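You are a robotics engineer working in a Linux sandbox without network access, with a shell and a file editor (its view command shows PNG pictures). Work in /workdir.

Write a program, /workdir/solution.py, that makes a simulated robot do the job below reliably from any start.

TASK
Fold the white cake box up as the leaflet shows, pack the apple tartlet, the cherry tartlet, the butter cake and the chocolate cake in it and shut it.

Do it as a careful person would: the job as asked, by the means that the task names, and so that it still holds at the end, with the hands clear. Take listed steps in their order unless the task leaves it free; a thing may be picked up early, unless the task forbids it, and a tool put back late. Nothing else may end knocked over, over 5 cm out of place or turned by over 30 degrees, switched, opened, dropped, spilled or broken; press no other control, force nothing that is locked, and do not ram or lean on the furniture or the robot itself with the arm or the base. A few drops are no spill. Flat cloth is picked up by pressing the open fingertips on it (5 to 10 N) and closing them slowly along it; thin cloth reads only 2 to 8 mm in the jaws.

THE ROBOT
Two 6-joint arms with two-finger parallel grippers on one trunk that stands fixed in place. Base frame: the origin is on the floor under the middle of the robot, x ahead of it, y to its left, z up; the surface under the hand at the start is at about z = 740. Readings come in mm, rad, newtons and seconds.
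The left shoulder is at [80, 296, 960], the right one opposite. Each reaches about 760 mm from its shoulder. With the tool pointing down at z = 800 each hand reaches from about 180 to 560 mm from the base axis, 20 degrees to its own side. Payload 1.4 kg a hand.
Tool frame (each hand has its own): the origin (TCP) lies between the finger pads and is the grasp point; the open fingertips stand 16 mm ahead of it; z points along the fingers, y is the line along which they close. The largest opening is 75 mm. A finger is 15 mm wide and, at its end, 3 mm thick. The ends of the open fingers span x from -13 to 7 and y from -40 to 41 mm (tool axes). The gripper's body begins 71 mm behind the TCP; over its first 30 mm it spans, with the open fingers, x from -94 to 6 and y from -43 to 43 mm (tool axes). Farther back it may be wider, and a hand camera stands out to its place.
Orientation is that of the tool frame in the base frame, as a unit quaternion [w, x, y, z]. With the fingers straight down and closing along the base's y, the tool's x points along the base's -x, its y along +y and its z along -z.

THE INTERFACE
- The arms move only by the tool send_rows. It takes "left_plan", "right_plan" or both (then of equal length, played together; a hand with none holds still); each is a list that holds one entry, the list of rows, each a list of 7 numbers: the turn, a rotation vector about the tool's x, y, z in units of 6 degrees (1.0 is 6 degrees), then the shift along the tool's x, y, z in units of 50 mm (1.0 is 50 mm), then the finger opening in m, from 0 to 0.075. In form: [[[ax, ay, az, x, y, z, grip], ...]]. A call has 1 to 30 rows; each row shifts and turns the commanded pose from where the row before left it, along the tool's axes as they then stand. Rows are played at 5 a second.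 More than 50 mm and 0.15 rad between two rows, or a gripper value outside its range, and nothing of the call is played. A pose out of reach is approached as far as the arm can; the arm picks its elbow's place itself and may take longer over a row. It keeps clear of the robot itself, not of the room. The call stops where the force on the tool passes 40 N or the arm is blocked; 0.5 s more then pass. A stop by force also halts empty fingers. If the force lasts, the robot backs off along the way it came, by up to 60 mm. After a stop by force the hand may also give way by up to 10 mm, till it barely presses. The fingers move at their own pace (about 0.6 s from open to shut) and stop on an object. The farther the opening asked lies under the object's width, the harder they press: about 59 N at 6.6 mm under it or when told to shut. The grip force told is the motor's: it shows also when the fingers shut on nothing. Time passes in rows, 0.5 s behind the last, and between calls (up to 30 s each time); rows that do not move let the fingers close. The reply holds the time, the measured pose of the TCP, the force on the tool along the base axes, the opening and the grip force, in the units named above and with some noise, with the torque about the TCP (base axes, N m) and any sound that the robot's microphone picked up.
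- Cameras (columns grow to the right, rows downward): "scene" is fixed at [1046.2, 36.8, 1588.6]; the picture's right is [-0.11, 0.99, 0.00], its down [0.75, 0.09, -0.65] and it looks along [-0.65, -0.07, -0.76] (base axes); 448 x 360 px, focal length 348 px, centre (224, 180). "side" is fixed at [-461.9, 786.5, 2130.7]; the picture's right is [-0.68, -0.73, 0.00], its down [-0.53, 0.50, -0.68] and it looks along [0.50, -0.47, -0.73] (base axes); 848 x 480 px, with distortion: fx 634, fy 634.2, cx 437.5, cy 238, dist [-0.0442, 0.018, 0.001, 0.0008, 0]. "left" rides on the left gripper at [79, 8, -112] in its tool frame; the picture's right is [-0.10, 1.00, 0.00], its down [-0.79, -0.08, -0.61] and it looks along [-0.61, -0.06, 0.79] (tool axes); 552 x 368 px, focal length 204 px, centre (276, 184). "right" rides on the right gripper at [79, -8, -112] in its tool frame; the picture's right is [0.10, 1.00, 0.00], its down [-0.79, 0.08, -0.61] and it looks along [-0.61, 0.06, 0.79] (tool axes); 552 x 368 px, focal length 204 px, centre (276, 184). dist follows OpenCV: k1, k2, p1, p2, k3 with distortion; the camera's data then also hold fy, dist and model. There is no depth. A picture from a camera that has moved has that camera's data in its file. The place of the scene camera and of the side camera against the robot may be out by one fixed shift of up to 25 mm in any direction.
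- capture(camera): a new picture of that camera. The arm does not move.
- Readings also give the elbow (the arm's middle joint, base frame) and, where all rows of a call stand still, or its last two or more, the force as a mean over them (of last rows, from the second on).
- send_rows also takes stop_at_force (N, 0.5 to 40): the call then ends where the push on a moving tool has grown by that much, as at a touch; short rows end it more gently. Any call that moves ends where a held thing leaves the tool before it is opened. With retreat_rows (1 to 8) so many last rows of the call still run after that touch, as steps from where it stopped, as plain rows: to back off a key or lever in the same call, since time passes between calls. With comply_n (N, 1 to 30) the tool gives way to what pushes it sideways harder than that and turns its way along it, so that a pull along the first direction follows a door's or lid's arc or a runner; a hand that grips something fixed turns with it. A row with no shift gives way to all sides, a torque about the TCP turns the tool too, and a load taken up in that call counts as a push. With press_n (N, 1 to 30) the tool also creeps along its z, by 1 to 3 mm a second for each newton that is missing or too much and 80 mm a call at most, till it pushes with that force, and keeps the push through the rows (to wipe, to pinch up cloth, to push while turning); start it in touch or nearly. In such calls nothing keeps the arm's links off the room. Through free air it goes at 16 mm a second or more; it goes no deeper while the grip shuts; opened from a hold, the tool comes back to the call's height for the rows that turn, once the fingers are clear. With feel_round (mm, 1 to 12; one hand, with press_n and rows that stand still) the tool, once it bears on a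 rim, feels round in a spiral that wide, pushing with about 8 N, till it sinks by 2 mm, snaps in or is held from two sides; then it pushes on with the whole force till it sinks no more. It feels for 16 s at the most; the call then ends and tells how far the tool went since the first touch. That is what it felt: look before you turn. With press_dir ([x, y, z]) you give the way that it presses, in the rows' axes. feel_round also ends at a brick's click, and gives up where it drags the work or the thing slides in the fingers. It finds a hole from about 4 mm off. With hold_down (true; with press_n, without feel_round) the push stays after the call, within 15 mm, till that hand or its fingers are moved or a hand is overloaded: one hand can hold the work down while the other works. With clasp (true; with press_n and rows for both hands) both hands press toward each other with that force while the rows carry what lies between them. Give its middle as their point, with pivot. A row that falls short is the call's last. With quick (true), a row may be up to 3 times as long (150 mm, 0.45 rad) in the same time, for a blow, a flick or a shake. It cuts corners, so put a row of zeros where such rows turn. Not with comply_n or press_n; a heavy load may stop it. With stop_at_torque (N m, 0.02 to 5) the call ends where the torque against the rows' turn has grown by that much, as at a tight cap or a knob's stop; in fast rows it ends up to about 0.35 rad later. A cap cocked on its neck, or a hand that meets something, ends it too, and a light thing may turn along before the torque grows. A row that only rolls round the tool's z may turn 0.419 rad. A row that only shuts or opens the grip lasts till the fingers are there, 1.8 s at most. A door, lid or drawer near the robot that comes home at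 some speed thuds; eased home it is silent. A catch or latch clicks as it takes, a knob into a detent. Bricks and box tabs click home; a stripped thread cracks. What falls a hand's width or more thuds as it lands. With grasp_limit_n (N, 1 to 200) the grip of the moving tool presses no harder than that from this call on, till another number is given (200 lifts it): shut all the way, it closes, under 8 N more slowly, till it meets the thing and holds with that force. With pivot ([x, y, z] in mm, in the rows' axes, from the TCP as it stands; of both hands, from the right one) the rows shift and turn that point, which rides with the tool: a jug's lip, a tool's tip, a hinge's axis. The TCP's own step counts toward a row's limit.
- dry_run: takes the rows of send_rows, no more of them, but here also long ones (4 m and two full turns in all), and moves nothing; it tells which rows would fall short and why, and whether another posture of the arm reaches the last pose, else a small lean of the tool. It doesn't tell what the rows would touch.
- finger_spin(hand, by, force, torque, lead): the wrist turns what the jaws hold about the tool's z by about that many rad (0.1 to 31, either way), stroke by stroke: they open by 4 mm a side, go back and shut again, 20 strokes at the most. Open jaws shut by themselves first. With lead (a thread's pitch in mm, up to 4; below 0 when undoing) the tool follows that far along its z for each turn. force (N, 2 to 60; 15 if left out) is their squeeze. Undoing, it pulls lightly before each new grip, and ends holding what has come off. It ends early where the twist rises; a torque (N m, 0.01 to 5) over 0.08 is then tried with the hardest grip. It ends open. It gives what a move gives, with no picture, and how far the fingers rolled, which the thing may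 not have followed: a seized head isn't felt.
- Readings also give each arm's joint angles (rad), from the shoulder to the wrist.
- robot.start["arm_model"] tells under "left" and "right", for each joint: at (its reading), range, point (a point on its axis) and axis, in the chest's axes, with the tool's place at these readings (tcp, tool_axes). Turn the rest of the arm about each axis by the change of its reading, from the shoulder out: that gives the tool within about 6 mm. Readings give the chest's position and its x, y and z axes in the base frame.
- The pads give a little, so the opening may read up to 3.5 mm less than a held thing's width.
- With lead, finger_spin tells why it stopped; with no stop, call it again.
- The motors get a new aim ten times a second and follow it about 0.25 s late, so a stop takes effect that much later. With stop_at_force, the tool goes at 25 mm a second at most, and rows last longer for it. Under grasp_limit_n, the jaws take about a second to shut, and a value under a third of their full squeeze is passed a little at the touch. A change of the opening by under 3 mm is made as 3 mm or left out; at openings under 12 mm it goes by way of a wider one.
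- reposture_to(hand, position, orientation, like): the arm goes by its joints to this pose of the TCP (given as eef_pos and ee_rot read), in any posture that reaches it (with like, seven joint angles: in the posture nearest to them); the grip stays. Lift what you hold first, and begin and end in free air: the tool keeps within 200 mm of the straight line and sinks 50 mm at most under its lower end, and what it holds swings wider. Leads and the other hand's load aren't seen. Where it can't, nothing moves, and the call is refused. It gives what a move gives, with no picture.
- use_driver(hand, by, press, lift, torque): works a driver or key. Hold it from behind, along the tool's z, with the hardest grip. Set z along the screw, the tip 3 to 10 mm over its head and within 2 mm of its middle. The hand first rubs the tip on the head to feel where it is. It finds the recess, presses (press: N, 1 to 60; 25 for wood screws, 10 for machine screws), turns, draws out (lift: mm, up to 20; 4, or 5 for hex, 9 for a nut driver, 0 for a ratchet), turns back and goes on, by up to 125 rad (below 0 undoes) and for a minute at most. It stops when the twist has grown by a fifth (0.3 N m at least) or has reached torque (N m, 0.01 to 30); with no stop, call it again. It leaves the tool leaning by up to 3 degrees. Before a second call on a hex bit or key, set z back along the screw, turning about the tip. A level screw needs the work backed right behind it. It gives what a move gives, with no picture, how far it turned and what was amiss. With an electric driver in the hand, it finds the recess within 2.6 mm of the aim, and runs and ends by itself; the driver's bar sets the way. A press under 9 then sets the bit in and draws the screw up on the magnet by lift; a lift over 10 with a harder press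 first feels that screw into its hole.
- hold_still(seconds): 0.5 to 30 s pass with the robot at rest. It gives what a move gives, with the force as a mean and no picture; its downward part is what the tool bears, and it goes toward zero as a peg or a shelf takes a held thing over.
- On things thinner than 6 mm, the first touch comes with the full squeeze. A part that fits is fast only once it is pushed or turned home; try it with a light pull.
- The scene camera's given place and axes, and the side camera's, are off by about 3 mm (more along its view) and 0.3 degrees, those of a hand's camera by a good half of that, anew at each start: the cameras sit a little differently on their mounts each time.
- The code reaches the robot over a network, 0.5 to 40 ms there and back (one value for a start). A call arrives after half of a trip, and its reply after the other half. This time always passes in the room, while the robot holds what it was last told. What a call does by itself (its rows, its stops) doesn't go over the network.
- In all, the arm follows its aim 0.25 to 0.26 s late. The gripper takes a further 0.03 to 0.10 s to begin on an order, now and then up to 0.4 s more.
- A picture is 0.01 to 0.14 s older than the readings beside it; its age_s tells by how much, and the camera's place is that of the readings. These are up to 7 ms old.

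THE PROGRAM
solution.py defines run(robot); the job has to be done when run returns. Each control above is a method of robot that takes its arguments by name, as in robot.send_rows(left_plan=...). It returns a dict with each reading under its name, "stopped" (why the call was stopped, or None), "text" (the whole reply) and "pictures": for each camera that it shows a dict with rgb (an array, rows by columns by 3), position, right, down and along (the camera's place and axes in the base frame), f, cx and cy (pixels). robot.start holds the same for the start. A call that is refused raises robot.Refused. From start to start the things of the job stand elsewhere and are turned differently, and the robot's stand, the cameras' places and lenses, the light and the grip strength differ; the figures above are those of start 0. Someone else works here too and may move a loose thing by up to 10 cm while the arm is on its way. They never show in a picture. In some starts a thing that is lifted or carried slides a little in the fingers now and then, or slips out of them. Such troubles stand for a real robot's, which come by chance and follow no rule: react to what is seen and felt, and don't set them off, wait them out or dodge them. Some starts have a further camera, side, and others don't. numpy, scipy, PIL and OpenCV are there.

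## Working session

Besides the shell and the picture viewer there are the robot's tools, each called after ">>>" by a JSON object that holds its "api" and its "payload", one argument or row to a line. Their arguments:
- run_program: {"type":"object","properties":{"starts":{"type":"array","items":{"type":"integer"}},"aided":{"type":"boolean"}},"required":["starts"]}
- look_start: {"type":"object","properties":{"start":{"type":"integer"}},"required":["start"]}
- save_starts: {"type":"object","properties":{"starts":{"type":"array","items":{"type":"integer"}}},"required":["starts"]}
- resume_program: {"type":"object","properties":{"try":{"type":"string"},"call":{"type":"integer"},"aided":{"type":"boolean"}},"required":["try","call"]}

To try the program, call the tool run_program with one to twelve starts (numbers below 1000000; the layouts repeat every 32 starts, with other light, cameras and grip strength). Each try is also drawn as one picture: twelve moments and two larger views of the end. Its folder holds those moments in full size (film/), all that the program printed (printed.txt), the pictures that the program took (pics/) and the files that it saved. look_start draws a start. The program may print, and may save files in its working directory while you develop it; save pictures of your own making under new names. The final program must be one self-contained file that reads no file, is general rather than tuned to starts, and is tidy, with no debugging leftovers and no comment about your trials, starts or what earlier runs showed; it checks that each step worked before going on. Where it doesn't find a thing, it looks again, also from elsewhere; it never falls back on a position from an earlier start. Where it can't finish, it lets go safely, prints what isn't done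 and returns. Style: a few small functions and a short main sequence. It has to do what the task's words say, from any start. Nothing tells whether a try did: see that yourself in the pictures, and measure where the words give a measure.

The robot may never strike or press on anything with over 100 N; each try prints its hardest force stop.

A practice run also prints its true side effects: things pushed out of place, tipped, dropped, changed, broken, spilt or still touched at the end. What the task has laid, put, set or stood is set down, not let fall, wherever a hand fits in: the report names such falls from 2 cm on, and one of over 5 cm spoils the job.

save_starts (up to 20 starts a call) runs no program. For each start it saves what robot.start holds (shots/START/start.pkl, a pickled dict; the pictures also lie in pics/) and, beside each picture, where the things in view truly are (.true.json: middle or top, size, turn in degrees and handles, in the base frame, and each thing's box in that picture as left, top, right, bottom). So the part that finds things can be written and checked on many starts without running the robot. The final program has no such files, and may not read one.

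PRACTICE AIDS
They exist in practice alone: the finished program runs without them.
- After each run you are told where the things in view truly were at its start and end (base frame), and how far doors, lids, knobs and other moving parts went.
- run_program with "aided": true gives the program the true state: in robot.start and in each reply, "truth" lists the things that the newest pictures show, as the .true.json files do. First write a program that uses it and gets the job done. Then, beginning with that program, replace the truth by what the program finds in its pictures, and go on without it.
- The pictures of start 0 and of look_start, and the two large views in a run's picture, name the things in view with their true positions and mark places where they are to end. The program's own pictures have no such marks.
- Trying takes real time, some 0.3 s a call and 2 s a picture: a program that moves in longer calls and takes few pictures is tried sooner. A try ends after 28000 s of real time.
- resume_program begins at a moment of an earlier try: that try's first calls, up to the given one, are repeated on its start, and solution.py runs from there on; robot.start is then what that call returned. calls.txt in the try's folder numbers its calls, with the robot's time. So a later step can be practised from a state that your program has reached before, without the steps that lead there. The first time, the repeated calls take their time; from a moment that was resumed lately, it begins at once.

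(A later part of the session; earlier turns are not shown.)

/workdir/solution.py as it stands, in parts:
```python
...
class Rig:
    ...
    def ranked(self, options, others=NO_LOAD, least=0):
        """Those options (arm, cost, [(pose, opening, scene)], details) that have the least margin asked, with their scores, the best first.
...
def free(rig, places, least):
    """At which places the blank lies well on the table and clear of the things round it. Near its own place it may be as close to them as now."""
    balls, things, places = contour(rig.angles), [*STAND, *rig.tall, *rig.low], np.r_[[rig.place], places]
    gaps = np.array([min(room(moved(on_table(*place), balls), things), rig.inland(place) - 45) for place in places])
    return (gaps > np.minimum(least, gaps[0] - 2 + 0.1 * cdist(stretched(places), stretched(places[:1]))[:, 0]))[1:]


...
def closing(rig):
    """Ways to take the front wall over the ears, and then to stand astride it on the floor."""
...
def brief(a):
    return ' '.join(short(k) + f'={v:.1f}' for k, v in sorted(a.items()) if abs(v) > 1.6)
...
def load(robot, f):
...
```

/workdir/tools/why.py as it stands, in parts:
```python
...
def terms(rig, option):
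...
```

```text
truly, at the end (base frame, mm): white cake box middle [465.0, 3.0, 741.0], turned -1.0 degrees; apple tartlet middle [425.0, 38.0, 752.0], turned 21.0 degrees; white cake box inside top [465.0, 5.0, 743.0], turned -1.0 degrees; cherry tartlet middle [497.0, -27.0, 752.0], turned 112.0 degrees; butter cake middle [431.0, -22.0, 752.0], turned 163.0 degrees; chocolate cake middle [503.0, 32.0, 752.0], turned 147.0 degrees; cake board middle [337.0, -327.0, 744.0], turned -86.0 degrees; tartlet board middle [359.0, 334.0, 744.0], turned 1.0 degrees; white cake box left back ear middle [406.0, 75.0, 765.0], turned to 89.4 degrees (shut 90.0, open 0.0); white cake box left front ear middle [407.0, -67.0, 765.0], turned to 89.6 degrees (shut 90.0, open 0.0); white cake box wall top middle [465.0, -68.0, 788.0], turned to 90.7 degrees (shut 90.0, open 0.0); white cake box back wall middle [466.0, 78.0, 765.0], turned to 87.4 degrees (shut 90.0, open 0.0); white cake box front wall middle [465.0, -71.0, 765.0], turned to 89.4 degrees (shut 90.0, open 0.0); white cake box inner wall middle [465.0, -65.0, 765.0], turned to 89.8 degrees (shut 90.0, open 0.0); white cake box lid flap middle [465.0, -60.0, 767.0], turned to 84.4 degrees (shut 90.0, open 0.0); white cake box left lid wing middle [383.0, 8.0, 769.0], turned to 89.4 degrees (shut 90.0, open 0.0)
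truly, parts that move: white cake box left front ear turns from 90 (shut) to 0 (open) degrees: -0 at the start, -14.1 to 154.6 on the way, 89.6 at the end; white cake box right front ear turns from 90 (shut) to 0 (open) degrees: -0 at the start, -38.9 to 151 on the way, 89.6 at the end; white cake box wall top turns from 90 (shut) to 0 (open) degrees: -0 at the start, -0.2 to 97.2 on the way, 90.7 at the end; white cake box inner wall turns from 90 (shut) to 0 (open) degrees: 0 at the start, 0 to 108.5 on the way, 89.8 at the end; white cake box front wall turns from 90 (shut) to 0 (open) degrees: -0 at the start, -2.1 to 90.7 on the way, 89.4 at the end; white cake box left side turns from 90 (shut) to 0 (open) degrees: 0 at the start, 0 to 141.2 on the way, 89.4 at the end; white cake box right side turns from 90 (shut) to 0 (open) degrees: 0 at the start, 0 to 149.4 on the way, 89.4 at the end; white cake box right back ear turns from 90 (shut) to 0 (open) degrees: 0 at the start, -38.9 to 156.3 on the way, 89.4 at the end

start 629: the program ran to its end; ended at 1783 s after 796 calls; force stops 0; side effects: none; picture: runs/058_start629/film.png
truly, at the start (base frame, mm): white cake box middle [520.0, 147.0, 741.0], turned 79.0 degrees; apple tartlet middle [630.0, 418.0, 757.0], turned 76.0 degrees; white cake box inside top [518.0, 147.0, 743.0], turned 79.0 degrees; cherry tartlet middle [547.0, 439.0, 757.0], turned 116.0 degrees; butter cake middle [438.0, -338.0, 757.0], turned 60.0 degrees; chocolate cake middle [468.0, -258.0, 757.0], turned 100.0 degrees; white cake box left back ear middle [403.0, 58.0, 741.0], turned to 0.0 degrees (shut 90.0, open 0.0); white cake box lid middle [333.0, 184.0, 741.0], turned to 0.0 degrees (shut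 90.0, open 0.0); white cake box lid flap middle [247.0, 201.0, 741.0], turned to -0.0 degrees (shut 90.0, open 0.0); white cake box left lid wing middle [311.0, 87.0, 741.0], turned to 0.0 degrees (shut 90.0, open 0.0); white cake box back wall middle [424.0, 166.0, 741.0], turned to -0.0 degrees (shut 90.0, open 0.0); white cake box right lid wing middle [350.0, 282.0, 741.0], turned to 0.0 degrees (shut 90.0, open 0.0); white cake box left side middle [498.0, 39.0, 741.0], turned to 0.0 degrees (shut 90.0, open 0.0); white cake box right back ear middle [446.0, 274.0, 741.0], turned to 0.0 degrees (shut 90.0, open 0.0); cake board middle [453.0, -298.0, 744.0], turned -20.0 degrees; white cake box left front ear middle [596.0, 19.0, 741.0], turned to -0.0 degrees (shut 90.0, open 0.0)
truly, at the end (base frame, mm): white cake box middle [461.0, 5.0, 741.0], turned 1.0 degrees; apple tartlet middle [492.0, -19.0, 752.0], turned -2.0 degrees; white cake box inside top [461.0, 7.0, 743.0], turned 1.0 degrees; cherry tartlet middle [424.0, 36.0, 752.0], turned 177.0 degrees; butter cake middle [496.0, 37.0, 752.0], turned 143.0 degrees; chocolate cake middle [425.0, -21.0, 752.0], turned 151.0 degrees; cake board middle [453.0, -298.0, 744.0], turned -20.0 degrees; white cake box left back ear middle [400.0, 75.0, 765.0], turned to 89.4 degrees (shut 90.0, open 0.0); white cake box left front ear middle [405.0, -67.0, 765.0], turned to 89.6 degrees (shut 90.0, open 0.0); white cake box wall top middle [462.0, -66.0, 788.0], turned to 90.6 degrees (shut 90.0, open 0.0); white cake box back wall middle [460.0, 80.0, 765.0], turned to 87.4 degrees (shut 90.0, open 0.0); white cake box front wall middle [462.0, -69.0, 765.0], turned to 89.4 degrees (shut 90.0, open 0.0);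 white cake box inner wall middle [462.0, -63.0, 765.0], turned to 89.9 degrees (shut 90.0, open 0.0); white cake box lid flap middle [462.0, -58.0, 766.0], turned to 84.3 degrees (shut 90.0, open 0.0); white cake box left lid wing middle [380.0, 8.0, 769.0], turned to 92.1 degrees (shut 90.0, open 0.0); white cake box left side middle [375.0, 4.0, 765.0], turned to 89.4 degrees (shut 90.0, open 0.0)
truly, parts that move: white cake box left back ear turns from 90 (shut) to 0 (open) degrees: 0 at the start, -13.5 to 155.6 on the way, 89.4 at the end; white cake box lid turns from 90 (shut) to 0 (open) degrees: 0 at the start, -0.3 to 93.9 on the way, 93.9 at the end; white cake box lid flap turns from 90 (shut) to 0 (open) degrees: -0 at the start, -2.8 to 104.9 on the way, 84.3 at the end; white cake box left lid wing turns from 90 (shut) to 0 (open) degrees: 0 at the start, 0 to 158.1 on the way, 92.1 at the end; white cake box back wall turns from 90 (shut) to 0 (open) degrees: -0 at the start, -3.5 to 90.6 on the way, 87.4 at the end; white cake box right lid wing turns from 90 (shut) to 0 (open) degrees: 0 at the start, 0 to 164.9 on the way, 95.8 at the end; white cake box left side turns from 90 (shut) to 0 (open) degrees: 0 at the start, -0.1 to 140.9 on the way, 89.4 at the end; white cake box right back ear turns from 90 (shut) to 0 (open) degrees: 0 at the start, -15.8 to 155.4 on the way, 89.4 at the end

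start 663: the program ran to its end; ended at 988 s after 407 calls; force stops 0; side effects: none; picture: runs/058_start663/film.png
truly, at the start (base frame, mm): white cake box middle [490.0, 160.0, 741.0], turned -43.0 degrees; apple tartlet middle [432.0, 404.0, 757.0], turned -39.0 degrees; white cake box inside top [491.0, 162.0, 743.0], turned -43.0 degrees; cherry tartlet middle [486.0, 471.0, 757.0], turned 1.0 degrees; butter cake middle [512.0, -252.0, 757.0], turned -158.0 degrees; chocolate cake middle [439.0, -298.0, 757.0], turned -118.0 degrees; white cake box left front ear middle [341.0, 163.0, 741.0], turned to -0.0 degrees (shut 90.0, open 0.0); white cake box left side middle [409.0, 236.0, 741.0], turned to 0.0 degrees (shut 90.0, open 0.0); white cake box inner wall middle [386.0, 50.0, 741.0], turned to 0.0 degrees (shut 90.0, open 0.0); white cake box wall top middle [404.0, 70.0, 741.0], turned to -0.0 degrees (shut 90.0, open 0.0); white cake box left back ear middle [476.0, 307.0, 741.0], turned to 0.0 degrees (shut 90.0, open 0.0); white cake box front wall middle [423.0, 89.0, 741.0], turned to -0.0 degrees (shut 90.0, open 0.0); white cake box right front ear middle [501.0, 12.0, 741.0], turned to -0.0 degrees (shut 90.0, open 0.0); tartlet board middle [459.0, 438.0, 744.0], turned -39.0 degrees; cake board middle [476.0, -275.0, 744.0], turned 122.0 degrees; white cake box back wall middle [556.0, 232.0, 741.0], turned to -0.0 degrees (shut 90.0, open 0.0)
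truly, at the end (base frame, mm): white cake box middle [341.0, -8.0, 742.0], turned -13.0 degrees; apple tartlet middle [432.0, 404.0, 757.0], turned -39.0 degrees; white cake box inside top [341.0, -7.0, 743.0], turned -13.0 degrees; cherry tartlet middle [486.0, 471.0, 757.0], turned 1.0 degrees; butter cake middle [512.0, -252.0, 757.0], turned -158.0 degrees; chocolate cake middle [439.0, -298.0, 757.0], turned -118.0 degrees; white cake box left lid wing middle [287.0, 202.0, 742.0], turned to 1.2 degrees (shut 90.0, open 0.0); white cake box lid flap middle [403.0, 263.0, 742.0], turned to 0.1 degrees (shut 90.0, open 0.0); white cake box inner wall middle [307.0, -156.0, 742.0], turned to 0.1 degrees (shut 90.0, open 0.0); white cake box lid middle [383.0, 177.0, 741.0], turned to 0.0 degrees (shut 90.0, open 0.0); white cake box wall top middle [313.0, -130.0, 742.0], turned to 0.3 degrees (shut 90.0, open 0.0); white cake box left back ear middle [296.0, 74.0, 767.0], turned to 91.6 degrees (shut 90.0, open 0.0); white cake box front wall middle [319.0, -104.0, 742.0], turned to -0.0 degrees (shut 90.0, open 0.0); cake board middle [476.0, -275.0, 744.0], turned 122.0 degrees; white cake box left front ear middle [268.0, -63.0, 767.0], turned to 91.9 degrees (shut 90.0, open 0.0); white cake box right front ear middle [384.0, -91.0, 768.0], turned to 88.4 degrees (shut 90.0, open 0.0)
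truly, parts that move: white cake box left front ear turns from 90 (shut) to 0 (open) degrees: -0 at the start, -22.4 to 156 on the way, 91.9 at the end; white cake box left side turns from 90 (shut) to 0 (open) degrees: 0 at the start, 0 to 144.2 on the way, 85.2 at the end; white cake box inner wall turns from 90 (shut) to 0 (open) degrees: 0 at the start, 0 to 1.1 on the way, 0.1 at the end; white cake box wall top turns from 90 (shut) to 0 (open) degrees: -0 at the start, -0.1 to 0.7 on the way, 0.3 at the end; white cake box left back ear turns from 90 (shut) to 0 (open) degrees: 0 at the start, -22.3 to 155.4 on the way, 91.6 at the end; white cake box front wall turns from 90 (shut) to 0 (open) degrees: -0 at the start, -1.5 to 3.2 on the way, -0 at the end; white cake box right front ear turns from 90 (shut) to 0 (open) degrees: -0 at the start, -16.8 to 150.2 on the way, 88.4 at the end; white cake box back wall turns from 90 (shut) to 0 (open) degrees: -0 at the start, -1.4 to 11.5 on the way, -0 at the end
Not done: tip forward front
Not done: close front tabs
Not done: pry right wing
Not done: pry left wing
Not done: bend right wing
Not done: bend left wing
Not done: fold flap flap
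Not done: pack cakes
Not done: shut lid

start 696: the program ran to its end; ended at 1383 s after 652 calls; force stops 1, the hardest at 40 N; side effects: none; picture: runs/058_start696/film.png
truly, at the start (base frame, mm): white cake box middle [408.0, 129.0, 741.0], turned -92.0 degrees; apple tartlet middle [448.0, 372.0, 757.0], turned 114.0 degrees; white cake box inside top [410.0, 129.0, 743.0], turned -92.0 degrees; cherry tartlet middle [369.0, 337.0, 757.0], turned 154.0 degrees; butter cake middle [425.0, -272.0, 757.0], turned 142.0 degrees; chocolate cake middle [349.0, -232.0, 757.0], turned -178.0 degrees; white cake box right front ear middle [305.0, 22.0, 741.0], turned to -0.0 degrees (shut 90.0, open 0.0); white cake box left side middle [412.0, 239.0, 741.0], turned to 0.0 degrees (shut 90.0, open 0.0); white cake box left front ear middle [312.0, 242.0, 741.0], turned to -0.0 degrees (shut 90.0, open 0.0); tartlet board middle [409.0, 354.0, 744.0], turned 114.0 degrees; white cake box right side middle [405.0, 19.0, 741.0], turned to 0.0 degrees (shut 90.0, open 0.0); white cake box front wall middle [311.0, 132.0, 741.0], turned to -0.0 degrees (shut 90.0, open 0.0); white cake box left back ear middle [509.0, 236.0, 741.0], turned to 0.0 degrees (shut 90.0, open 0.0); white cake box wall top middle [284.0, 133.0, 741.0], turned to -0.0 degrees (shut 90.0, open 0.0); white cake box inner wall middle [257.0, 134.0, 741.0], turned to 0.0 degrees (shut 90.0, open 0.0); white cake box back wall middle [506.0, 126.0, 741.0], turned to -0.0 degrees (shut 90.0, open 0.0)
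truly, at the end (base frame, mm): white cake box middle [461.0, 15.0, 741.0], turned 1.0 degrees; apple tartlet middle [423.0, -16.0, 752.0], turned 159.0 degrees; cherry tartlet middle [490.0, 40.0, 752.0], turned -165.0 degrees; butter cake middle [423.0, 45.0, 752.0], turned -103.0 degrees; chocolate cake middle [495.0, -14.0, 752.0], turned -99.0 degrees; cake board middle [387.0, -252.0, 744.0], turned 62.0 degrees; tartlet board middle [409.0, 354.0, 744.0], turned 114.0 degrees; white cake box left back ear middle [399.0, 84.0, 765.0], turned to 89.4 degrees (shut 90.0, open 0.0); white cake box left front ear middle [405.0, -57.0, 765.0], turned to 89.6 degrees (shut 90.0, open 0.0); white cake box wall top middle [462.0, -56.0, 788.0], turned to 90.8 degrees (shut 90.0, open 0.0); white cake box back wall middle [459.0, 90.0, 765.0], turned to 87.4 degrees (shut 90.0, open 0.0); white cake box front wall middle [463.0, -59.0, 765.0], turned to 89.4 degrees (shut 90.0, open 0.0); white cake box inner wall middle [462.0, -53.0, 765.0], turned to 89.7 degrees (shut 90.0, open 0.0); white cake box left lid wing middle [379.0, 17.0, 769.0], turned to 91.6 degrees (shut 90.0, open 0.0); white cake box lid flap middle [462.0, -48.0, 766.0], turned to 84.1 degrees (shut 90.0, open 0.0); white cake box left side middle [374.0, 13.0, 765.0], turned to 89.5 degrees (shut 90.0, open 0.0)
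truly, parts that move: white cake box right front ear turns from 90 (shut) to 0 (open) degrees: -0 at the start, -17.4 to 150.2 on the way, 89.6 at the end; white cake box left side turns from 90 (shut) to 0 (open) degrees: 0 at the start, 0 to 139.3 on the way, 89.5 at the end; white cake box left front ear turns from 90 (shut) to 0 (open) degrees: -0 at the start, -10 to 154.7 on the way, 89.6 at the end; white cake box right side turns from 90 (shut) to 0 (open) degrees: 0 at the start, 0 to 142.4 on the way, 90.1 at the end; white cake box front wall turns from 90 (shut) to 0 (open) degrees: -0 at the start, -2.4 to 91.8 on the way, 89.4 at the end; white cake box left back ear turns from 90 (shut) to 0 (open) degrees: 0 at the start, -10 to 155.7 on the way, 89.4 at the end; white cake box wall top turns from 90 (shut) to 0 (open) degrees: -0 at the start, -0.2 to 97.6 on the way, 90.8 at the end; white cake box inner wall turns from 90 (shut) to 0 (open) degrees: 0 at the start, 0 to 108.6 on the way, 89.7 at the end

start 729: the program ran to its end; ended at 1385 s after 621 calls; force stops 0; side effects: none; picture: runs/058_start729/film.png
truly, at the start (base frame, mm): white cake box middle [401.0, 128.0, 741.0], turned -123.0 degrees; apple tartlet middle [551.0, 314.0, 757.0], turned 11.0 degrees; white cake box inside top [402.0, 127.0, 743.0], turned -123.0 degrees; cherry tartlet middle [535.0, 399.0, 757.0], turned 51.0 degrees; butter cake middle [498.0, -202.0, 757.0], turned 152.0 degrees; chocolate cake middle [416.0, -175.0, 757.0], turned -168.0 degrees; white cake box left front ear middle [377.0, 275.0, 741.0], turned to -0.0 degrees (shut 90.0, open 0.0); white cake box front wall middle [319.0, 181.0, 741.0], turned to -0.0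 degrees (shut 90.0, open 0.0); white cake box wall top middle [296.0, 196.0, 741.0], turned to -0.0 degrees (shut 90.0, open 0.0); white cake box inner wall middle [274.0, 210.0, 741.0], turned to 0.0 degrees (shut 90.0, open 0.0); white cake box right side middle [341.0, 36.0, 741.0], turned to 0.0 degrees (shut 90.0, open 0.0); white cake box left side middle [461.0, 220.0, 741.0], turned to 0.0 degrees (shut 90.0, open 0.0); white cake box right front ear middle [257.0, 90.0, 741.0], turned to -0.0 degrees (shut 90.0, open 0.0); white cake box right back ear middle [422.0, -17.0, 741.0], turned to 0.0 degrees (shut 90.0, open 0.0); white cake box left back ear middle [542.0, 167.0, 741.0], turned to 0.0 degrees (shut 90.0, open 0.0); tartlet board middle [543.0, 357.0, 744.0], turned 11.0 degrees
truly, at the end (base frame, mm): white cake box middle [385.0, 5.0, 741.0], turned -10.0 degrees; apple tartlet middle [356.0, 46.0, 752.0], turned -3.0 degrees; butter cake middle [426.0, 32.0, 752.0], turned -178.0 degrees; chocolate cake middle [412.0, -26.0, 752.0], turned -136.0 degrees; white cake box left back ear middle [338.0, 85.0, 765.0], turned to 89.4 degrees (shut 90.0, open 0.0); cake board middle [457.0, -189.0, 744.0], turned 72.0 degrees; white cake box wall top middle [372.0, -65.0, 789.0], turned to 90.3 degrees (shut 90.0, open 0.0); white cake box left front ear middle [316.0, -55.0, 765.0], turned to 89.6 degrees (shut 90.0, open 0.0); white cake box front wall middle [372.0, -68.0, 765.0], turned to 89.4 degrees (shut 90.0, open 0.0); white cake box back wall middle [398.0, 79.0, 765.0], turned to 87.4 degrees (shut 90.0, open 0.0); white cake box inner wall middle [373.0, -62.0, 765.0], turned to 90.3 degrees (shut 90.0, open 0.0); white cake box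 lid flap middle [374.0, -57.0, 766.0], turned to 84.2 degrees (shut 90.0, open 0.0); white cake box right front ear middle [429.0, -75.0, 765.0], turned to 89.6 degrees (shut 90.0, open 0.0); white cake box left lid wing middle [305.0, 24.0, 769.0], turned to 91.0 degrees (shut 90.0, open 0.0); white cake box left side middle [299.0, 20.0, 765.0], turned to 89.8 degrees (shut 90.0, open 0.0); tartlet board middle [544.0, 358.0, 744.0], turned 11.0 degrees
truly, parts that move: white cake box left front ear turns from 90 (shut) to 0 (open) degrees: -0 at the start, -64.9 to 155.1 on the way, 89.6 at the end; white cake box front wall turns from 90 (shut) to 0 (open) degrees: -0 at the start, -1.9 to 90.6 on the way, 89.4 at the end; white cake box wall top turns from 90 (shut) to 0 (open) degrees: -0 at the start, -0.1 to 97.6 on the way, 90.3 at the end; white cake box inner wall turns from 90 (shut) to 0 (open) degrees: 0 at the start, 0 to 110 on the way, 90.3 at the end; white cake box right side turns from 90 (shut) to 0 (open) degrees: 0 at the start, 0 to 145.6 on the way, 89.5 at the end; white cake box left side turns from 90 (shut) to 0 (open) degrees: 0 at the start, 0 to 156.8 on the way, 89.8 at the end; white cake box right front ear turns from 90 (shut) to 0 (open) degrees: -0 at the start, -26.2 to 153.1 on the way, 89.6 at the end; white cake box right back ear turns from 90 (shut) to 0 (open) degrees: 0 at the start, -26.2 to 155.7 on the way, 91.2 at the end

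start 764: the program ran to its end; ended at 1383 s after 630 calls; force stops 0; side effects: none; picture: runs/058_start764/film.png
truly, at the start (base frame, mm): white cake box middle [449.0, 65.0, 741.0], turned -108.0 degrees; apple tartlet middle [496.0, 427.0, 757.0], turned -86.0 degrees; white cake box inside top [450.0, 64.0, 743.0], turned -108.0 degrees; cherry tartlet middle [581.0, 434.0, 757.0], turned -46.0 degrees; butter cake middle [556.0, -252.0, 757.0], turned -102.0 degrees; chocolate cake middle [552.0, -338.0, 757.0], turned -62.0 degrees; white cake box inner wall middle [305.0, 111.0, 741.0], turned to 0.0 degrees (shut 90.0, open 0.0); white cake box wall top middle [330.0, 103.0, 741.0], turned to -0.0 degrees (shut 90.0, open 0.0); white cake box front wall middle [356.0, 95.0, 741.0], turned to -0.0 degrees (shut 90.0, open 0.0); white cake box left front ear middle [388.0, 200.0, 741.0], turned to -0.0 degrees (shut 90.0, open 0.0); white cake box right front ear middle [320.0, -9.0, 741.0], turned to -0.0 degrees (shut 90.0, open 0.0); white cake box left side middle [483.0, 169.0, 741.0], turned to 0.0 degrees (shut 90.0, open 0.0); cake board middle [554.0, -295.0, 744.0], turned 178.0 degrees; white cake box right side middle [415.0, -40.0, 741.0], turned to 0.0 degrees (shut 90.0, open 0.0); white cake box back wall middle [542.0, 34.0, 741.0], turned to -0.0 degrees (shut 90.0, open 0.0); white cake box left back ear middle [575.0, 139.0, 741.0], turned to 0.0 degrees (shut 90.0, open 0.0)
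truly, at the end (base frame, mm): white cake box middle [450.0, 15.0, 741.0], turned 2.0 degrees; apple tartlet middle [412.0, 49.0, 752.0], turned -102.0 degrees; white cake box inside top [450.0, 17.0, 743.0], turned 2.0 degrees; cherry tartlet middle [417.0, -15.0, 752.0], turned 40.0 degrees; butter cake middle [482.0, 46.0, 752.0], turned -104.0 degrees; chocolate cake middle [486.0, -14.0, 752.0], turned 62.0 degrees; white cake box left back ear middle [388.0, 84.0, 765.0], turned to 89.4 degrees (shut 90.0, open 0.0); white cake box left front ear middle [396.0, -58.0, 765.0], turned to 89.6 degrees (shut 90.0, open 0.0); white cake box wall top middle [453.0, -56.0, 789.0], turned to 90.1 degrees (shut 90.0, open 0.0); white cake box back wall middle [448.0, 90.0, 765.0], turned to 87.4 degrees (shut 90.0, open 0.0); white cake box front wall middle [453.0, -59.0, 765.0], turned to 89.4 degrees (shut 90.0, open 0.0); cake board middle [554.0, -295.0, 744.0], turned 178.0 degrees; white cake box inner wall middle [453.0, -52.0, 765.0], turned to 90.2 degrees (shut 90.0, open 0.0); white cake box lid flap middle [453.0, -48.0, 766.0], turned to 84.4 degrees (shut 90.0, open 0.0); white cake box left lid wing middle [370.0, 17.0, 769.0], turned to 93.7 degrees (shut 90.0, open 0.0); white cake box left side middle [364.0, 12.0, 765.0], turned to 90.0 degrees (shut 90.0, open 0.0)
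truly, parts that move: white cake box inner wall turns from 90 (shut) to 0 (open) degrees: 0 at the start, 0 to 109.8 on the way, 90.2 at the end; white cake box wall top turns from 90 (shut) to 0 (open) degrees: -0 at the start, -0.2 to 97.1 on the way, 90.1 at the end; white cake box front wall turns from 90 (shut) to 0 (open) degrees: -0 at the start, -15.5 to 90.8 on the way, 89.4 at the end; white cake box left front ear turns from 90 (shut) to 0 (open) degrees: -0 at the start, -69.8 to 154.5 on the way, 89.6 at the end; white cake box right front ear turns from 90 (shut) to 0 (open) degrees: -0 at the start, -19.8 to 155 on the way, 89.6 at the end; white cake box left side turns from 90 (shut) to 0 (open) degrees: 0 at the start, 0 to 158.1 on the way, 90 at the end; white cake box right side turns from 90 (shut) to 0 (open) degrees: 0 at the start, 0 to 143.2 on the way, 89.5 at the end; white cake box back wall turns from 90 (shut) to 0 (open) degrees: -0 at the start, -1.2 to 90.6 on the way, 87.4 at the end

start 799: the program ran to its end; ended at 1420 s after 659 calls; force stops 0; side effects: none; picture: runs/058_start799/film.png
truly, at the start (base frame, mm): white cake box middle [359.0, 65.0, 741.0], turned -88.0 degrees; apple tartlet middle [528.0, 269.0, 757.0], turned 71.0 degrees; white cake box inside top [360.0, 65.0, 743.0], turned -88.0 degrees; cherry tartlet middle [446.0, 297.0, 757.0], turned 111.0 degrees; butter cake middle [345.0, -238.0, 757.0], turned 3.0 degrees; chocolate cake middle [429.0, -218.0, 757.0], turned 43.0 degrees; white cake box right front ear middle [263.0, -49.0, 741.0], turned to -0.0 degrees (shut 90.0, open 0.0); white cake box right side middle [362.0, -45.0, 741.0], turned to 0.0 degrees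 (shut 90.0, open 0.0); white cake box front wall middle [261.0, 61.0, 741.0], turned to -0.0 degrees (shut 90.0, open 0.0); white cake box wall top middle [234.0, 60.0, 741.0], turned to -0.0 degrees (shut 90.0, open 0.0); white cake box inner wall middle [208.0, 59.0, 741.0], turned to -0.0 degrees (shut 90.0, open 0.0); white cake box right back ear middle [460.0, -42.0, 741.0], turned to 0.0 degrees (shut 90.0, open 0.0); cake board middle [387.0, -228.0, 744.0], turned -77.0 degrees; white cake box back wall middle [456.0, 68.0, 741.0], turned to -0.0 degrees (shut 90.0, open 0.0); white cake box left front ear middle [255.0, 171.0, 741.0], turned to -0.0 degrees (shut 90.0, open 0.0); white cake box left side middle [355.0, 175.0, 741.0], turned to 0.0 degrees (shut 90.0, open 0.0)
truly, at the end (base frame, mm): white cake box middle [468.0, 2.0, 741.0], turned 0.0 degrees; apple tartlet middle [430.0, 32.0, 752.0], turned 40.0 degrees; cherry tartlet middle [427.0, -27.0, 752.0], turned -154.0 degrees; butter cake middle [504.0, 35.0, 752.0], turned 15.0 degrees; chocolate cake middle [501.0, -26.0, 752.0], turned 115.0 degrees; cake board middle [387.0, -228.0, 744.0], turned -77.0 degrees; tartlet board middle [487.0, 284.0, 744.0], turned 71.0 degrees; white cake box left front ear middle [410.0, -68.0, 765.0], turned to 89.6 degrees (shut 90.0, open 0.0); white cake box left back ear middle [408.0, 74.0, 765.0], turned to 89.4 degrees (shut 90.0, open 0.0); white cake box wall top middle [468.0, -69.0, 789.0], turned to 90.0 degrees (shut 90.0, open 0.0); white cake box front wall middle [468.0, -72.0, 765.0], turned to 89.5 degrees (shut 90.0, open 0.0); white cake box back wall middle [468.0, 77.0, 765.0], turned to 87.4 degrees (shut 90.0, open 0.0); white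 cake box inner wall middle [468.0, -66.0, 765.0], turned to 90.5 degrees (shut 90.0, open 0.0); white cake box lid flap middle [468.0, -61.0, 766.0], turned to 84.2 degrees (shut 90.0, open 0.0); white cake box left lid wing middle [387.0, 7.0, 769.0], turned to 93.1 degrees (shut 90.0, open 0.0); white cake box left side middle [381.0, 3.0, 765.0], turned to 89.4 degrees (shut 90.0, open 0.0)
truly, parts that move: white cake box right front ear turns from 90 (shut) to 0 (open) degrees: -0 at the start, -57.8 to 150.8 on the way, 89.6 at the end; white cake box right side turns from 90 (shut) to 0 (open) degrees: 0 at the start, 0 to 154.5 on the way, 91.6 at the end; white cake box front wall turns from 90 (shut) to 0 (open) degrees: -0 at the start, -0.1 to 90.9 on the way, 89.5 at the end; white cake box wall top turns from 90 (shut) to 0 (open) degrees: -0 at the start, -0 to 97.5 on the way, 90 at the end; white cake box inner wall turns from 90 (shut) to 0 (open) degrees: -0 at the start, -0.1 to 108.5 on the way, 90.5 at the end; white cake box right back ear turns from 90 (shut) to 0 (open) degrees: 0 at the start, -57.7 to 150.5 on the way, 89.5 at the end; white cake box back wall turns from 90 (shut) to 0 (open) degrees: -0 at the start, -1.2 to 90.6 on the way, 87.4 at the end; white cake box left front ear turns from 90 (shut) to 0 (open) degrees: -0 at the start, -19.1 to 155.2 on the way, 89.6 at the end
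```

```bash
cd /workdir; cp -r src dev/src_ctx14a; tools/R 058
```

```text
416 steps 18 moves 1 stops 0 short 1 [042 pry left side: an arm was stopped] [166 tuck left front ear: only 62.0] [202 tuck left back ear: only 61.9] [270 close_front tabs: no good place for the box] [287 close_front tabs: no good place for the box] [302 close_front tabs: no good place for the box] [315 close_front tabs: no good place for the box] [329 close_front tabs: no good place for the box] [342 close_front tabs: no good place for the box] [354 close_front tabs: no good place for the box] | Not done: close front tabs .. Not done: shut lid
453 steps 23 moves 7 stops 1 short 5 [081 bend left side: only 38.4] [131 tuck right front ear: no free way for the left arm] [150 tuck right front ear: only 62.4] [168 tuck right front ear: an arm was stopped] [510 pack cakes: the left arm was stopped on its way] [589 pack cakes: an arm was stopped] [618 pack cakes: an arm was stopped] | 
494 steps 17 moves 4 stops 0 short 0 [066 pry right side: only 11.5] [264 close_front tabs: the box is not as expected] [296 close_front tabs: the box is not as expected] [319 close_front tabs: the box is not as expected] [344 close_front tabs: the box is not as expected] [367 close_front tabs: the box is not as expected] [392 close_front tabs: the box is not as expected] [416 close_front tabs: the box is not as expected] | Not done: close front tabs .. Not done: shut lid
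527 steps 20 moves 10 stops 0 short 1 [081 bend right side: an arm was stopped] [107 bend right side: only 12.7] [151 bend right side: the box is not as expected] [549 pack cakes: the box is not as expected] | 
562 steps 17 moves 7 stops 0 short 0 [096 bend left side: no free way for the right arm] | 
596 steps 17 moves 6 stops 0 short 0  | 
629 steps 21 moves 5 stops 0 short 0 [422 pack cakes: not all four cakes are to be seen] [464 pack cakes: not all four cakes are to be seen] [518 pack cakes: not all four cakes are to be seen] [565 pack cakes: not all four cakes are to be seen] | 
663 steps 18 moves 2 stops 0 short 0 [098 bend left side: the box is not as expected] [119 bend left side: the box is not as expected] [138 bend left side: the box is not as expected] [263 tip_forward front: the box is not as expected] [285 tip_forward front: the box is not as expected] [307 tip_forward front: the box is not as expected] [330 tip_forward front: the box is not as expected] [353 tip_forward front: the box is not as expected] [376 tip_forward front: the box is not as expected] [398 tip_forward front: the box is not as expected] | Not done: tip forward front .. Not done: shut lid
696 steps 18 moves 7 stops 1 short 0 [340 bend right wing: an arm was stopped] | 
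729 steps 20 moves 4 stops 0 short 0 [106 tuck right front ear: only 61.7] [163 tuck left front ear: only 61.9] [199 tuck left back ear: only 61.9] | 
764 steps 19 moves 4 stops 0 short 0 [148 tuck left front ear: only 61.8] [184 tuck left back ear: only 61.9] | 
799 steps 18 moves 9 stops 0 short 0 [195 tuck left back ear: only 61.9] | 
```

```bash
cd /workdir && cat src/dbg.py; cat tools/V; cat tools/lk.py; grep -n SAVED runs/058_start416/log.txt | tail -12
```

```text
import pickle
np.set_printoptions(precision=1, suppress=True, linewidth=190)
def log(*a):
    print(*[round(float(v), 1) if isinstance(v, (float, np.floating)) else v for v in a], file=open('log.txt', 'a'))
NAMES = {'front wall': 'front', 'wall top': 'top', 'inner wall': 'inner', 'back wall': 'back', 'lid flap': 'flap', 'right lid wing': 'right wing', 'left lid wing': 'left wing'}
def true_angles(tr):
    return {NAMES.get(t['name'][15:], t['name'][15:]): t['now'] for t in tr or [] if 'now' in t}
def true_box(tr):
    for t in tr or []:
        if t['name'] == 'white cake box': return np.array([*t['centre'], t['yaw'], t['tilt']])
def short(k): return ''.join(w[0] for w in k.split()) + ('' if ' ' in k else k[1:3])
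def brief(a):
    return ' '.join(short(k) + f'={v:.1f}' for k, v in sorted(a.items()) if abs(v) > 1.6)
def record(rig, view, C, S, free, fit):
    n = rig.robot.calls
    pickle.dump(dict(pic=view.pic, C=C, S=S, free=free, angles=dict(rig.angles), truth=rig.truth, place=rig.place.copy(), pose=view.pose), open(f'look{n:03d}.pkl', 'wb'))
    ta = true_angles(rig.truth)
    log(f'  look{n}', *getattr(view, 'stats', ()), *((fit[0], ' '.join(f"{short(k)}:{fit[2][k]:.0f}~{fit[3][k]:.0f}/{ta.get(k, 0):.0f}" for k in free if free[k] > 2.4 or abs(fit[2][k] - ta.get(k, fit[2][k])) > 4), 'BELIED' * int(view.belies(inv(nudge(C, fit[0])), fit[2], np.eye(4)))) if fit else ['none']))
def truth_now(rig, cam):
    rig.truth = rig.robot.capture(camera=cam).get('truth')
def peek(rig, tag, arm, cam=None):
    truth_now(rig, cam or arm.name); B = inv(rig.box)
    a, c = apply(B @ arm.true(), TIP), apply(B @ arm.true(arm.aim), TIP)
    log(f' {rig.robot.calls}', tag, 'off', a - c, np.degrees(rotvec((B @ arm.true())[:3, :3] @ (B @ arm.true(arm.aim))[:3, :3].T)), 'F', B[:3, :3] @ arm.force, 'w', arm.width, rig.reply[arm.name + '_grip_force'], 'oF', B[:3, :3] @ rig.other(arm).force,
        '|', true_box(rig.truth), brief(true_angles(rig.truth)), *rig.robot.heard); rig.robot.heard.clear()
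def save(rig, name):
    d = {k: v for k, v in rig.__dict__.items() if k not in ('robot', 'reply', 'view', 'last', 'eyes')}
    d['arms'] = [a.__dict__ for a in rig.arms]; d['holder'] = rig.holder and rig.holder.name
    d['calls'] = rig.robot.calls
    pickle.dump(d, open(name + '.pkl', 'wb'))
    log('SAVED', name, 'at call', rig.robot.calls)
class Count:
    def __init__(self, robot, n=0):
        self.r, self.calls, self.start, self.Refused = robot, n, robot.start, robot.Refused
        self.heard = []
    def __getattr__(self, k):
        def f(**kw):
            self.calls += 1
            r = getattr(self.r, k)(**kw)
            self.heard += [f'{key}={v}' for key, v in r.items() if not key.startswith(('left', 'right', 'chest')) and key not in ('t', 'text', 'pictures', 'truth', 'stops so far', 'stopped') and v and not key.startswith('stopped')]
            return r
        return f
def load(robot, f):
    d = pickle.load(open('/workdir/runs/' + f + '.pkl', 'rb'))
    rig = Rig.__new__(Rig)
    rig.__dict__.update(d)
    rig.robot = robot and Count(robot, d['calls'])
    rig.arms = []
    for a in d['arms']:
        arm = Arm.__new__(Arm); arm.load = NO_LOAD; arm.__dict__.update(a); rig.arms.append(arm)
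    rig.holder = {a.name: a for a in rig.arms}.get(d['holder'])
    rig.__dict__.setdefault('tall', []); rig.__dict__.setdefault('low', list(d.get('things', {}).values())); rig.__dict__.setdefault('table', None)
    for k, v in dict(doubt={}, tries=0, lost=False).items(): rig.__dict__.setdefault(k, v)
    start = pickle.load(open('/workdir/shots/0/start.pkl', 'rb')); rig.eyes = {}
    for arm in rig.arms:
        arm.__dict__.setdefault('beyond', arm.aim); rig.eyes[arm] = rig.view(Arm(start, arm.name), start)
    rig.reply = robot and robot.start; rig.__dict__.setdefault('force', 0)
    return rig
def true_things(rig, start):
    import json, glob
    th = {t['name']: t for f in glob.glob(f'/workdir/shots/{start % 32}/pics/*.true.json') for t in json.load(open(f))['things']}
    rig.place = np.array([*th['white cake box']['centre'][:2], th['white cake box']['yaw']])
    for pair in (('apple tartlet', 'cherry tartlet'), ('butter cake', 'chocolate cake')):
        a, b = (np.array(th[n]['centre'][:2]) for n in pair)
        rig.low.append(block(on_table(*(a + b) / 2, np.degrees(np.arctan2(*(b - a)[::-1]))), (-88, -48, 0), (88, 48, 28)))
def cheat(rig, cam='scene'):
    truth_now(rig, cam); a = true_angles(rig.truth); rig.angles.update(a); log('  cheat', true_box(rig.truth), brief(a))

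def begin(robot):
    """A rig placed by the true positions of the layout that the start's truth matches."""
    import json, glob
    rig = Rig(Count(robot))
    tb = true_box(robot.start['truth'])
    def dist(n):
        for f in glob.glob(f'/workdir/shots/{n}/pics/*.true.json'):
            b = true_box(json.load(open(f))['things'])
            if b is not None: return np.abs(b - tb).sum()
    rig.layout = min(range(32), key=dist)
    true_things(rig, rig.layout)
    return rig
def why(rig, option, others=()):
    arm, out = option[0], {}
    for i, (T, width, scene, *_) in enumerate(option[2]):
        q = arm.joints(T); fingers, hand, links, hull = arm.balls(q, width, T); body = np.r_[hand, links]; things = [*STAND, *rig.tall, *rig.low]
        sl = np.degrees(np.r_[np.minimum(q - arm.range[:, 0], arm.range[:, 1] - q), q[2] - 0.45])
        parts = {f'J{sl.argmin() + 1}': 2.5 * sl.min(), 'body-things': room(body, [TOP, *things]) - 5, 'body-box': room(body, scene[0]) - 5, 'fing-things': room(fingers, things) - 3, 'fing-box': 4 * room(fingers, scene[1]),
                 'fing-table': 4 * (min(fingers[:, 2] - fingers[:, 3]) - TABLE + 7), 'self': apart(body[:len(HAND)], body[len(HAND) + 4:]) + 10, 'stand': room(hull, STAND) - 10}
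        if len(others): parts.update({'other': apart(hull, others) - 15})
        for k, v in parts.items():
            if v < out.get(k, (20,))[0]: out[k] = round(v), i
    return out
def whynot(rig, options, others=(), n=6):
    rows = [(o, why(rig, o, others)) for o in options]
    rows.sort(key=lambda r: -min([v[0] for v in r[1].values()], default=20))
    for o, w in rows[:n]: print(o[0].name, round(o[1], 1), w)
    return [r[0] for r in rows]
def note_views(rig, views):
    pickle.dump(dict(views=[(v.pic, v.pose) for v in views], place=rig.place, angles=rig.angles), open(f'views{rig.robot.calls:03d}.pkl', 'wb'))
    log('survey', rig.place, true_box(rig.truth), 'low', len(rig.low), 'tall', len(rig.tall))
def true_cakes(rig):
    B = inv(on_table(*true_box(rig.truth)[[0, 1, 3]])) if true_box(rig.truth) is not None else np.eye(4)
    return [(t['name'][:4], apply(B, t['centre']).round(), t.get('tilt')) for t in rig.truth or [] if t['name'].endswith(('tartlet', 'cake'))]
def note_cake(rig, view, top):
    pickle.dump(dict(pic=view.pic, pose=view.pose, truth=rig.truth, top=top), open(f'cake{rig.robot.calls:03d}.pkl', 'wb'))

def harmless(f):
    def g(*a, **k):
        try: return f(*a, **k)
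        except Exception as e: log('DEBUG ERROR', f.__name__, repr(e))
    return g
record, peek, save, note_views, true_cakes, note_cake = map(harmless, (record, peek, save, note_views, true_cakes, note_cake))
#!/bin/bash
# V run_start from to [width]: log lines between two SAVED marks
awk -v a="SAVED $2" -v b="SAVED $3" 'index($0,a){p=1} index($0,b){p=0} p' /workdir/runs/$1/log.txt | /workdir/tools/F ${4:-200}
"""lk.py run_start n... : the pictures of looks with the expected outline drawn -> view/a.png"""
import sys, pickle; sys.path.insert(0,'/workdir')
import numpy as np, cv2, solution as S
out=[]
for n in sys.argv[2:]:
    d=pickle.load(open(f'/workdir/runs/{sys.argv[1]}/look{int(n):03d}.pkl','rb')); v=S.View(d['pic']); img=np.ascontiguousarray(d['pic']['rgb'])
    for rings in S.faces(np.eye(4), d['angles'])[1::3]:
        cv2.polylines(img,[np.int32(np.clip(v.pixels(r,d['C']),-3e3,3e3)) for r in rings],True,(255,0,0),1)
    cv2.putText(img,n,(5,20),0,0.7,(255,255,0),2); out.append(img)
    print(n, S.true_box(d['truth']), S.brief(S.true_angles(d['truth'])), '| est', S.brief(d['angles']))
while len(out)%2 and len(out)>1: out.append(0*out[0])
cv2.imwrite('/workdir/view/a.png', np.vstack([np.hstack(out[i:i+2]) for i in range(0,len(out),2)])[...,::-1])
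89:SAVED 166 at call 166
99:SAVED 184 at call 184
108:SAVED 202 at call 202
118:SAVED 220 at call 220
127:SAVED 238 at call 238
143:SAVED 270 at call 270
152:SAVED 287 at call 287
161:SAVED 302 at call 302
169:SAVED 315 at call 315
178:SAVED 329 at call 329
186:SAVED 342 at call 342
194:SAVED 354 at call 354
```

```bash
cd /workdir && tools/V 058_start416 238 302 220; python3 tools/chartv.py 058_start416 $(ls runs/058_start416/views*.pkl | head -1 | grep -o '[0-9]*.pkl' | cut -c1-3)
```

```text
plan move [383 169 -113.] [480 75 -80.]
 look242 117 139 257 [2.9 -0.5 0.9 0.1 -0.7 -0.1] ls:86~1/81 rfe:90~1/82 
 245 pinched off [-0.2 0.2 3.6] [0.2 0.1 0.4] F [1.8 0.6 0.1] w 1.9 58.6 | [375 163 742 -113 0.] lbe=91.9 lfe=89.7 ls=80.6 rbe=88.9 rfe=82.3 rs=90.4
 look248 151 203 316 [-0.1 -1.4 -1 0.1 -0.8 0.6] rs:90~1/85 ls:87~1/81 rfe:90~1/82 
 249 moved off [-0.8 1.7 -0.3] [0.1 0.5 0.5] F [0.2 -0.4 -0.8] w 33.9 0.0 | [474 72 742 -80 0.] lfe=89.7 ls=80.6 rbe=88.9 rfe=82.3 rs=85.4
plan tip the box forward ('left', (0.0)) ('right', (6.4))
 look252 211 218 267 [-0.7 -1.1 0.3 -0.3 0.3 -0.1] rs:90~1/85 ls:87~1/81 rfe:90~1/82 
 look255 109 129 282 [-3.9 -2.3 -0.1 0.1 0.3 -0.1] rs:90~1/85 rfe:90~1/82 
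 258 pinched off [0.7 -2.1 -0.1] [-0.1 -0.3 0 ] F [0 -2.1 0.8] w 1.9 59.3 | [474 72 742 -80 0.] lbe=91.9 lfe=89.7 ls=85.9 rfe=82.3 rs=85.3
 260 tipped off [1.2 0.8 2.4] [0.4 -0.6 -0.2] F [1.8 1.7 -2.4] w 1.9 58.6 | [451 68 799 -80 46.] fro=41.6 lbe=91.9 lfe=89.0 ls=85.3 rfe=82.3 rs=85.2 top=4.7
 267 down off [0.3 -1.8 -2.2] [-0.1 -0.2 -0.2] F [1 1.9 -0.7] w 33.9 0.1 | [472 70 742 -81 0.] fro=20.6 lbe=91.9 lfe=89.0 ls=86.4 rfe=82.2 rs=85.2
 inspect right 43.9
 look270 179 198 288 [0.8 2.9 2 0.1 0.3 -0.4] rfe:90~1/82 fro:21~1/21 
STEP close_front tabs 633.6
TROUBLE no good place for the box
 look275 275 284 307 [-3.4 0 -1 0.1 -0.2 0.2] rfe:90~1/82 fro:21~2/21 top:-1~6/1 inn:2~6/0 
 look277 186 197 241 [1.5 -0.3 -0.7 0.3 0 -0 ] ls:90~1/86 top:-3~5/1 inn:1~5/0 
 look283 213 234 276 [-4.7 -0.5 -0.2 0 0.5 -0.4] rfe:90~1/82 fro:24~2/21 top:-1~6/1 inn:-1~6/0 
 look285 236 250 312 [2 0.3 0.7 0.1 -0.2 -0.1] top:-1~6/1 inn:-1~6/0 
survey [481.6 80 -80.2] [472 70 742 -81 0.] low 2 tall 4
STEP close_front tabs 706.5
TROUBLE no good place for the box
 look290 218 237 263 [3.1 1.9 3.2 0 -0.8 0.4] rfe:89~1/82 fro:23~2/21 top:-2~6/1 inn:-1~6/0 
 look292 194 201 244 [-1.1 0.5 0.6 0.2 0.2 -0.1] top:-4~5/1 inn:-3~5/0 
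 look297 240 258 295 [-4.5 -0.2 0.4 0 0.7 -0.5] rfe:89~1/82 fro:25~2/21 top:-3~6/1 inn:-2~6/0 
 look299 256 278 371 [1.7 0.5 1.9 -0 -0.3 0 ] top:-2~5/1 inn:-1~5/0 
survey [480.3 79.4 -80 ] [472 70 742 -81 0.] low 2 tall 4
STEP close_front tabs 774.2Traceback (most recent call last):
  File "/workdir/tools/chartv.py", line 10, in <module>
    rig.angles, rig.box = d['angles'], on_table(*d['place']); chart(rig, views)
                                                              ~~~~~^^^^^^^^^^^^
  File "/workdir/solution.py", line 836, in chart
    if np.prod(size) < 5e4 and rig.inland(centre) > 30 and warm[draw(free.shape, [[cells(ring)]]) > 0].mean() > 0.2:
                               ^^^^^^^^^^
AttributeError: 'types.SimpleNamespace' object has no attribute 'inland'
```

View /workdir/view/a.png

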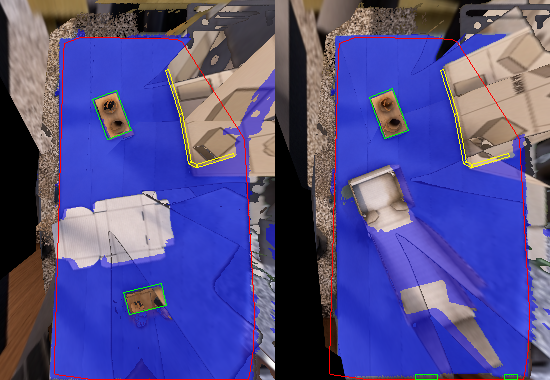

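```bash
cd /workdir && cat tools/chartv.py; cat tools/why.py; sed -i 's/^\(rig = types.SimpleNamespace.*\)$/\1; rig.inland = lambda p: Rig.inland(rig, p)/' tools/chartv.py; ls runs/058_start416/*.pkl | grep -v look | head -40
```

```text
"""chartv.py run_start views.pkl: the chart of a later survey, and the views it came from"""
import sys; sys.path.insert(0,'/workdir')
from solution import *
import glob, types
from PIL import Image
s = sys.argv[1]; rig = types.SimpleNamespace(table=None, tall=[], low=[]); ims = []
for f in [sorted(glob.glob(f'/workdir/runs/{s}/views*.pkl'))[0]] + [f'/workdir/runs/{s}/views{n}.pkl' for n in sys.argv[2:]]:
    d = pickle.load(open(f, 'rb')); views = []
    for pic, T in d['views']: v = View(pic); v.pose = T; views.append(v)
    rig.angles, rig.box = d['angles'], on_table(*d['place']); chart(rig, views)
    img = np.zeros((*GRID.shape[:2], 3), np.float32)
    for v in views[::-1]:
        c = v.at(v.rgb); m = (c.min(2) > 45) | ((c.max(2) > 0) & (img.max(2) == 0)); img[m] = c[m]
    bare = sum(v.at(grown(grown(v.table, -1), 1)) for v in views) > .5; img[bare] = 0.5 * img[bare] + (0, 0, 120)
    img = np.uint8(img.clip(0, 255)); cv2.polylines(img, [np.int32((rig.table - GRID[0, 0, :2]) / CELL)], True, (255, 0, 0))
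    for col, bs in (((0, 255, 0), rig.low), ((255, 255, 0), rig.tall)):
        for b in bs:
            T = inv(np.r_[b[:, :4], [[0, 0, 0, 1]]]); P = apply(T, b[:, 4] * [[1, 1, 0], [1, -1, 0], [-1, -1, 0], [-1, 1, 0]])
            cv2.polylines(img, [np.int32((P[:, :2] - GRID[0, 0, :2]) / CELL)], True, col)
    ims.append(img)
Image.fromarray(np.hstack(ims)).save('/workdir/view/a.png')
"""terms(rig, option): the binding margin terms of an option."""
import numpy as np
from solution import *
def terms(rig, option):
    arm, out = option[0], {}
    for k, (T, width, scene, *_) in enumerate(option[2]):
        q = arm.joints(T); fingers, hand, links, hull = arm.balls(q, width, T); things = [*STAND, *rig.tall, *rig.low]
        own = np.linalg.norm(hand[..., None, :3] - links[..., None, 4:, :3], axis=-1) - hand[..., 3:] - links[..., None, 4:, 3]
        names = [n for n, b in zip(BRICK_NAMES, scene[0])]
        d = {'slack': 2.5 * arm.slack(q), 'hull-table': room(hull[len(JAWS):], [TOP]) - 5, 'hull-things': room(hull[len(JAWS):], things) - 5, 'fing-things': room(fingers, things) - 3,
             'fing-table': 4 * ((fingers[:, 2] - fingers[:, 3]).min() - TABLE + 7), 'own': own.min() + 10, 'stand': room(hull, STAND) - 10}
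        for n, b in zip(BRICK_NAMES, scene[0]):
            d['hull-' + n] = min(d.get('hull-' + n, 99), room(hull[len(JAWS):], [b]) - 5)
            if any(np.allclose(b, c) for c in scene[1]): d['fing-' + n] = min(d.get('fing-' + n, 99), 4 * room(fingers, [b]))
        for n, v in d.items():
            if v < out.get(n, (99,))[0]: out[n] = (round(float(v), 1), k)
    return sorted(out.items(), key=lambda kv: kv[1])[:3]
runs/058_start416/023.pkl
runs/058_start416/042.pkl
runs/058_start416/071.pkl
runs/058_start416/095.pkl
runs/058_start416/124.pkl
runs/058_start416/145.pkl
runs/058_start416/166.pkl
runs/058_start416/184.pkl
runs/058_start416/202.pkl
runs/058_start416/220.pkl
runs/058_start416/238.pkl
runs/058_start416/270.pkl
runs/058_start416/287.pkl
runs/058_start416/302.pkl
runs/058_start416/315.pkl
runs/058_start416/329.pkl
runs/058_start416/342.pkl
runs/058_start416/354.pkl
runs/058_start416/views023.pkl
runs/058_start416/views071.pkl
runs/058_start416/views287.pkl
runs/058_start416/views302.pkl
runs/058_start416/views315.pkl
runs/058_start416/views329.pkl
runs/058_start416/views342.pkl
runs/058_start416/views354.pkl
```

```bash
cd /workdir && sed -i 's/low=\[\]); ims = \[\]/low=[]); ims = []; rig.inland = lambda p: Rig.inland(rig, p)/' tools/chartv.py && python3 tools/chartv.py 058_start416 287 && cat > /tmp/t.py <<'E'
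import sys; sys.path.insert(0,'/workdir'); sys.path.insert(0,'/workdir/tools')
from solution import *
from why import terms
rig = load(None, '058_start416/270')
print(rig.place, brief(rig.angles), len(rig.tall), len(rig.low))
for place in [(400,-30,-35),(400,0,-25),(420,40,-50),(400,30,-145), (480,80,-80)]:
    rig.place = np.array(place, float)
    ways = list(closing(rig)); r = rig.ranked(ways, least=-30)
    print(place, free(rig, np.array([place]), 12), len(ways), [(round(s,1), o[0].name, terms(rig, o)) for s, o in r[:2]])
E
python3 /tmp/t.py
```

```text
[481.3  76.2 -79.9] fro=20.5 lbe=92.6 lfe=90.8 ls=89.5 rbe=91.1 rfe=89.8 rs=87.0 4 2
(400, -30, -35) [ True] 60 [(np.float64(-4.7), 'right', [('fing-things', (-4.7, 9)), ('stand', (3.6, 1)), ('hull-things', (8.6, 1))]), (np.float64(-12.2), 'right', [('fing-things', (-8.5, 9)), ('hull-top', (7.0, 9)), ('hull-inner', (7.4, 9))])]
(400, 0, -25) [ True] 60 [(np.float64(-14.2), 'right', [('fing-things', (-14.2, 9)), ('stand', (15.8, 1)), ('hull-things', (20.8, 1))]), (np.float64(-16.4), 'right', [('fing-things', (-16.4, 9)), ('hull-top', (29.5, 9)), ('hull-inner', (29.8, 9))])]
(420, 40, -50) [ True] 60 [(np.float64(7.8), 'right', [('fing-things', (15.3, 9)), ('stand', (16.4, 1)), ('hull-right side', (21.3, 9))]), (np.float64(4.5), 'right', [('stand', (4.5, 1)), ('hull-things', (9.5, 1)), ('fing-things', (28.9, 9))])]
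(400, 30, -145) [ True] 60 [(np.float64(20.0), 'left', [('hull-top', (29.5, 9)), ('hull-inner', (29.8, 9)), ('hull-left side', (30.9, 9))]), (np.float64(16.2), 'left', [('hull-top', (29.2, 9)), ('hull-inner', (29.5, 9)), ('hull-front', (30.8, 9))])]
(480, 80, -80) [ True] 60 [(np.float64(20.0), 'left', [('hull-top', (29.5, 9)), ('hull-inner', (29.8, 9)), ('hull-right front ear', (30.2, 9))]), (np.float64(20.0), 'left', [('hull-top', (29.5, 9)), ('hull-right front ear', (29.6, 9)), ('hull-inner', (29.8, 9))])]
```

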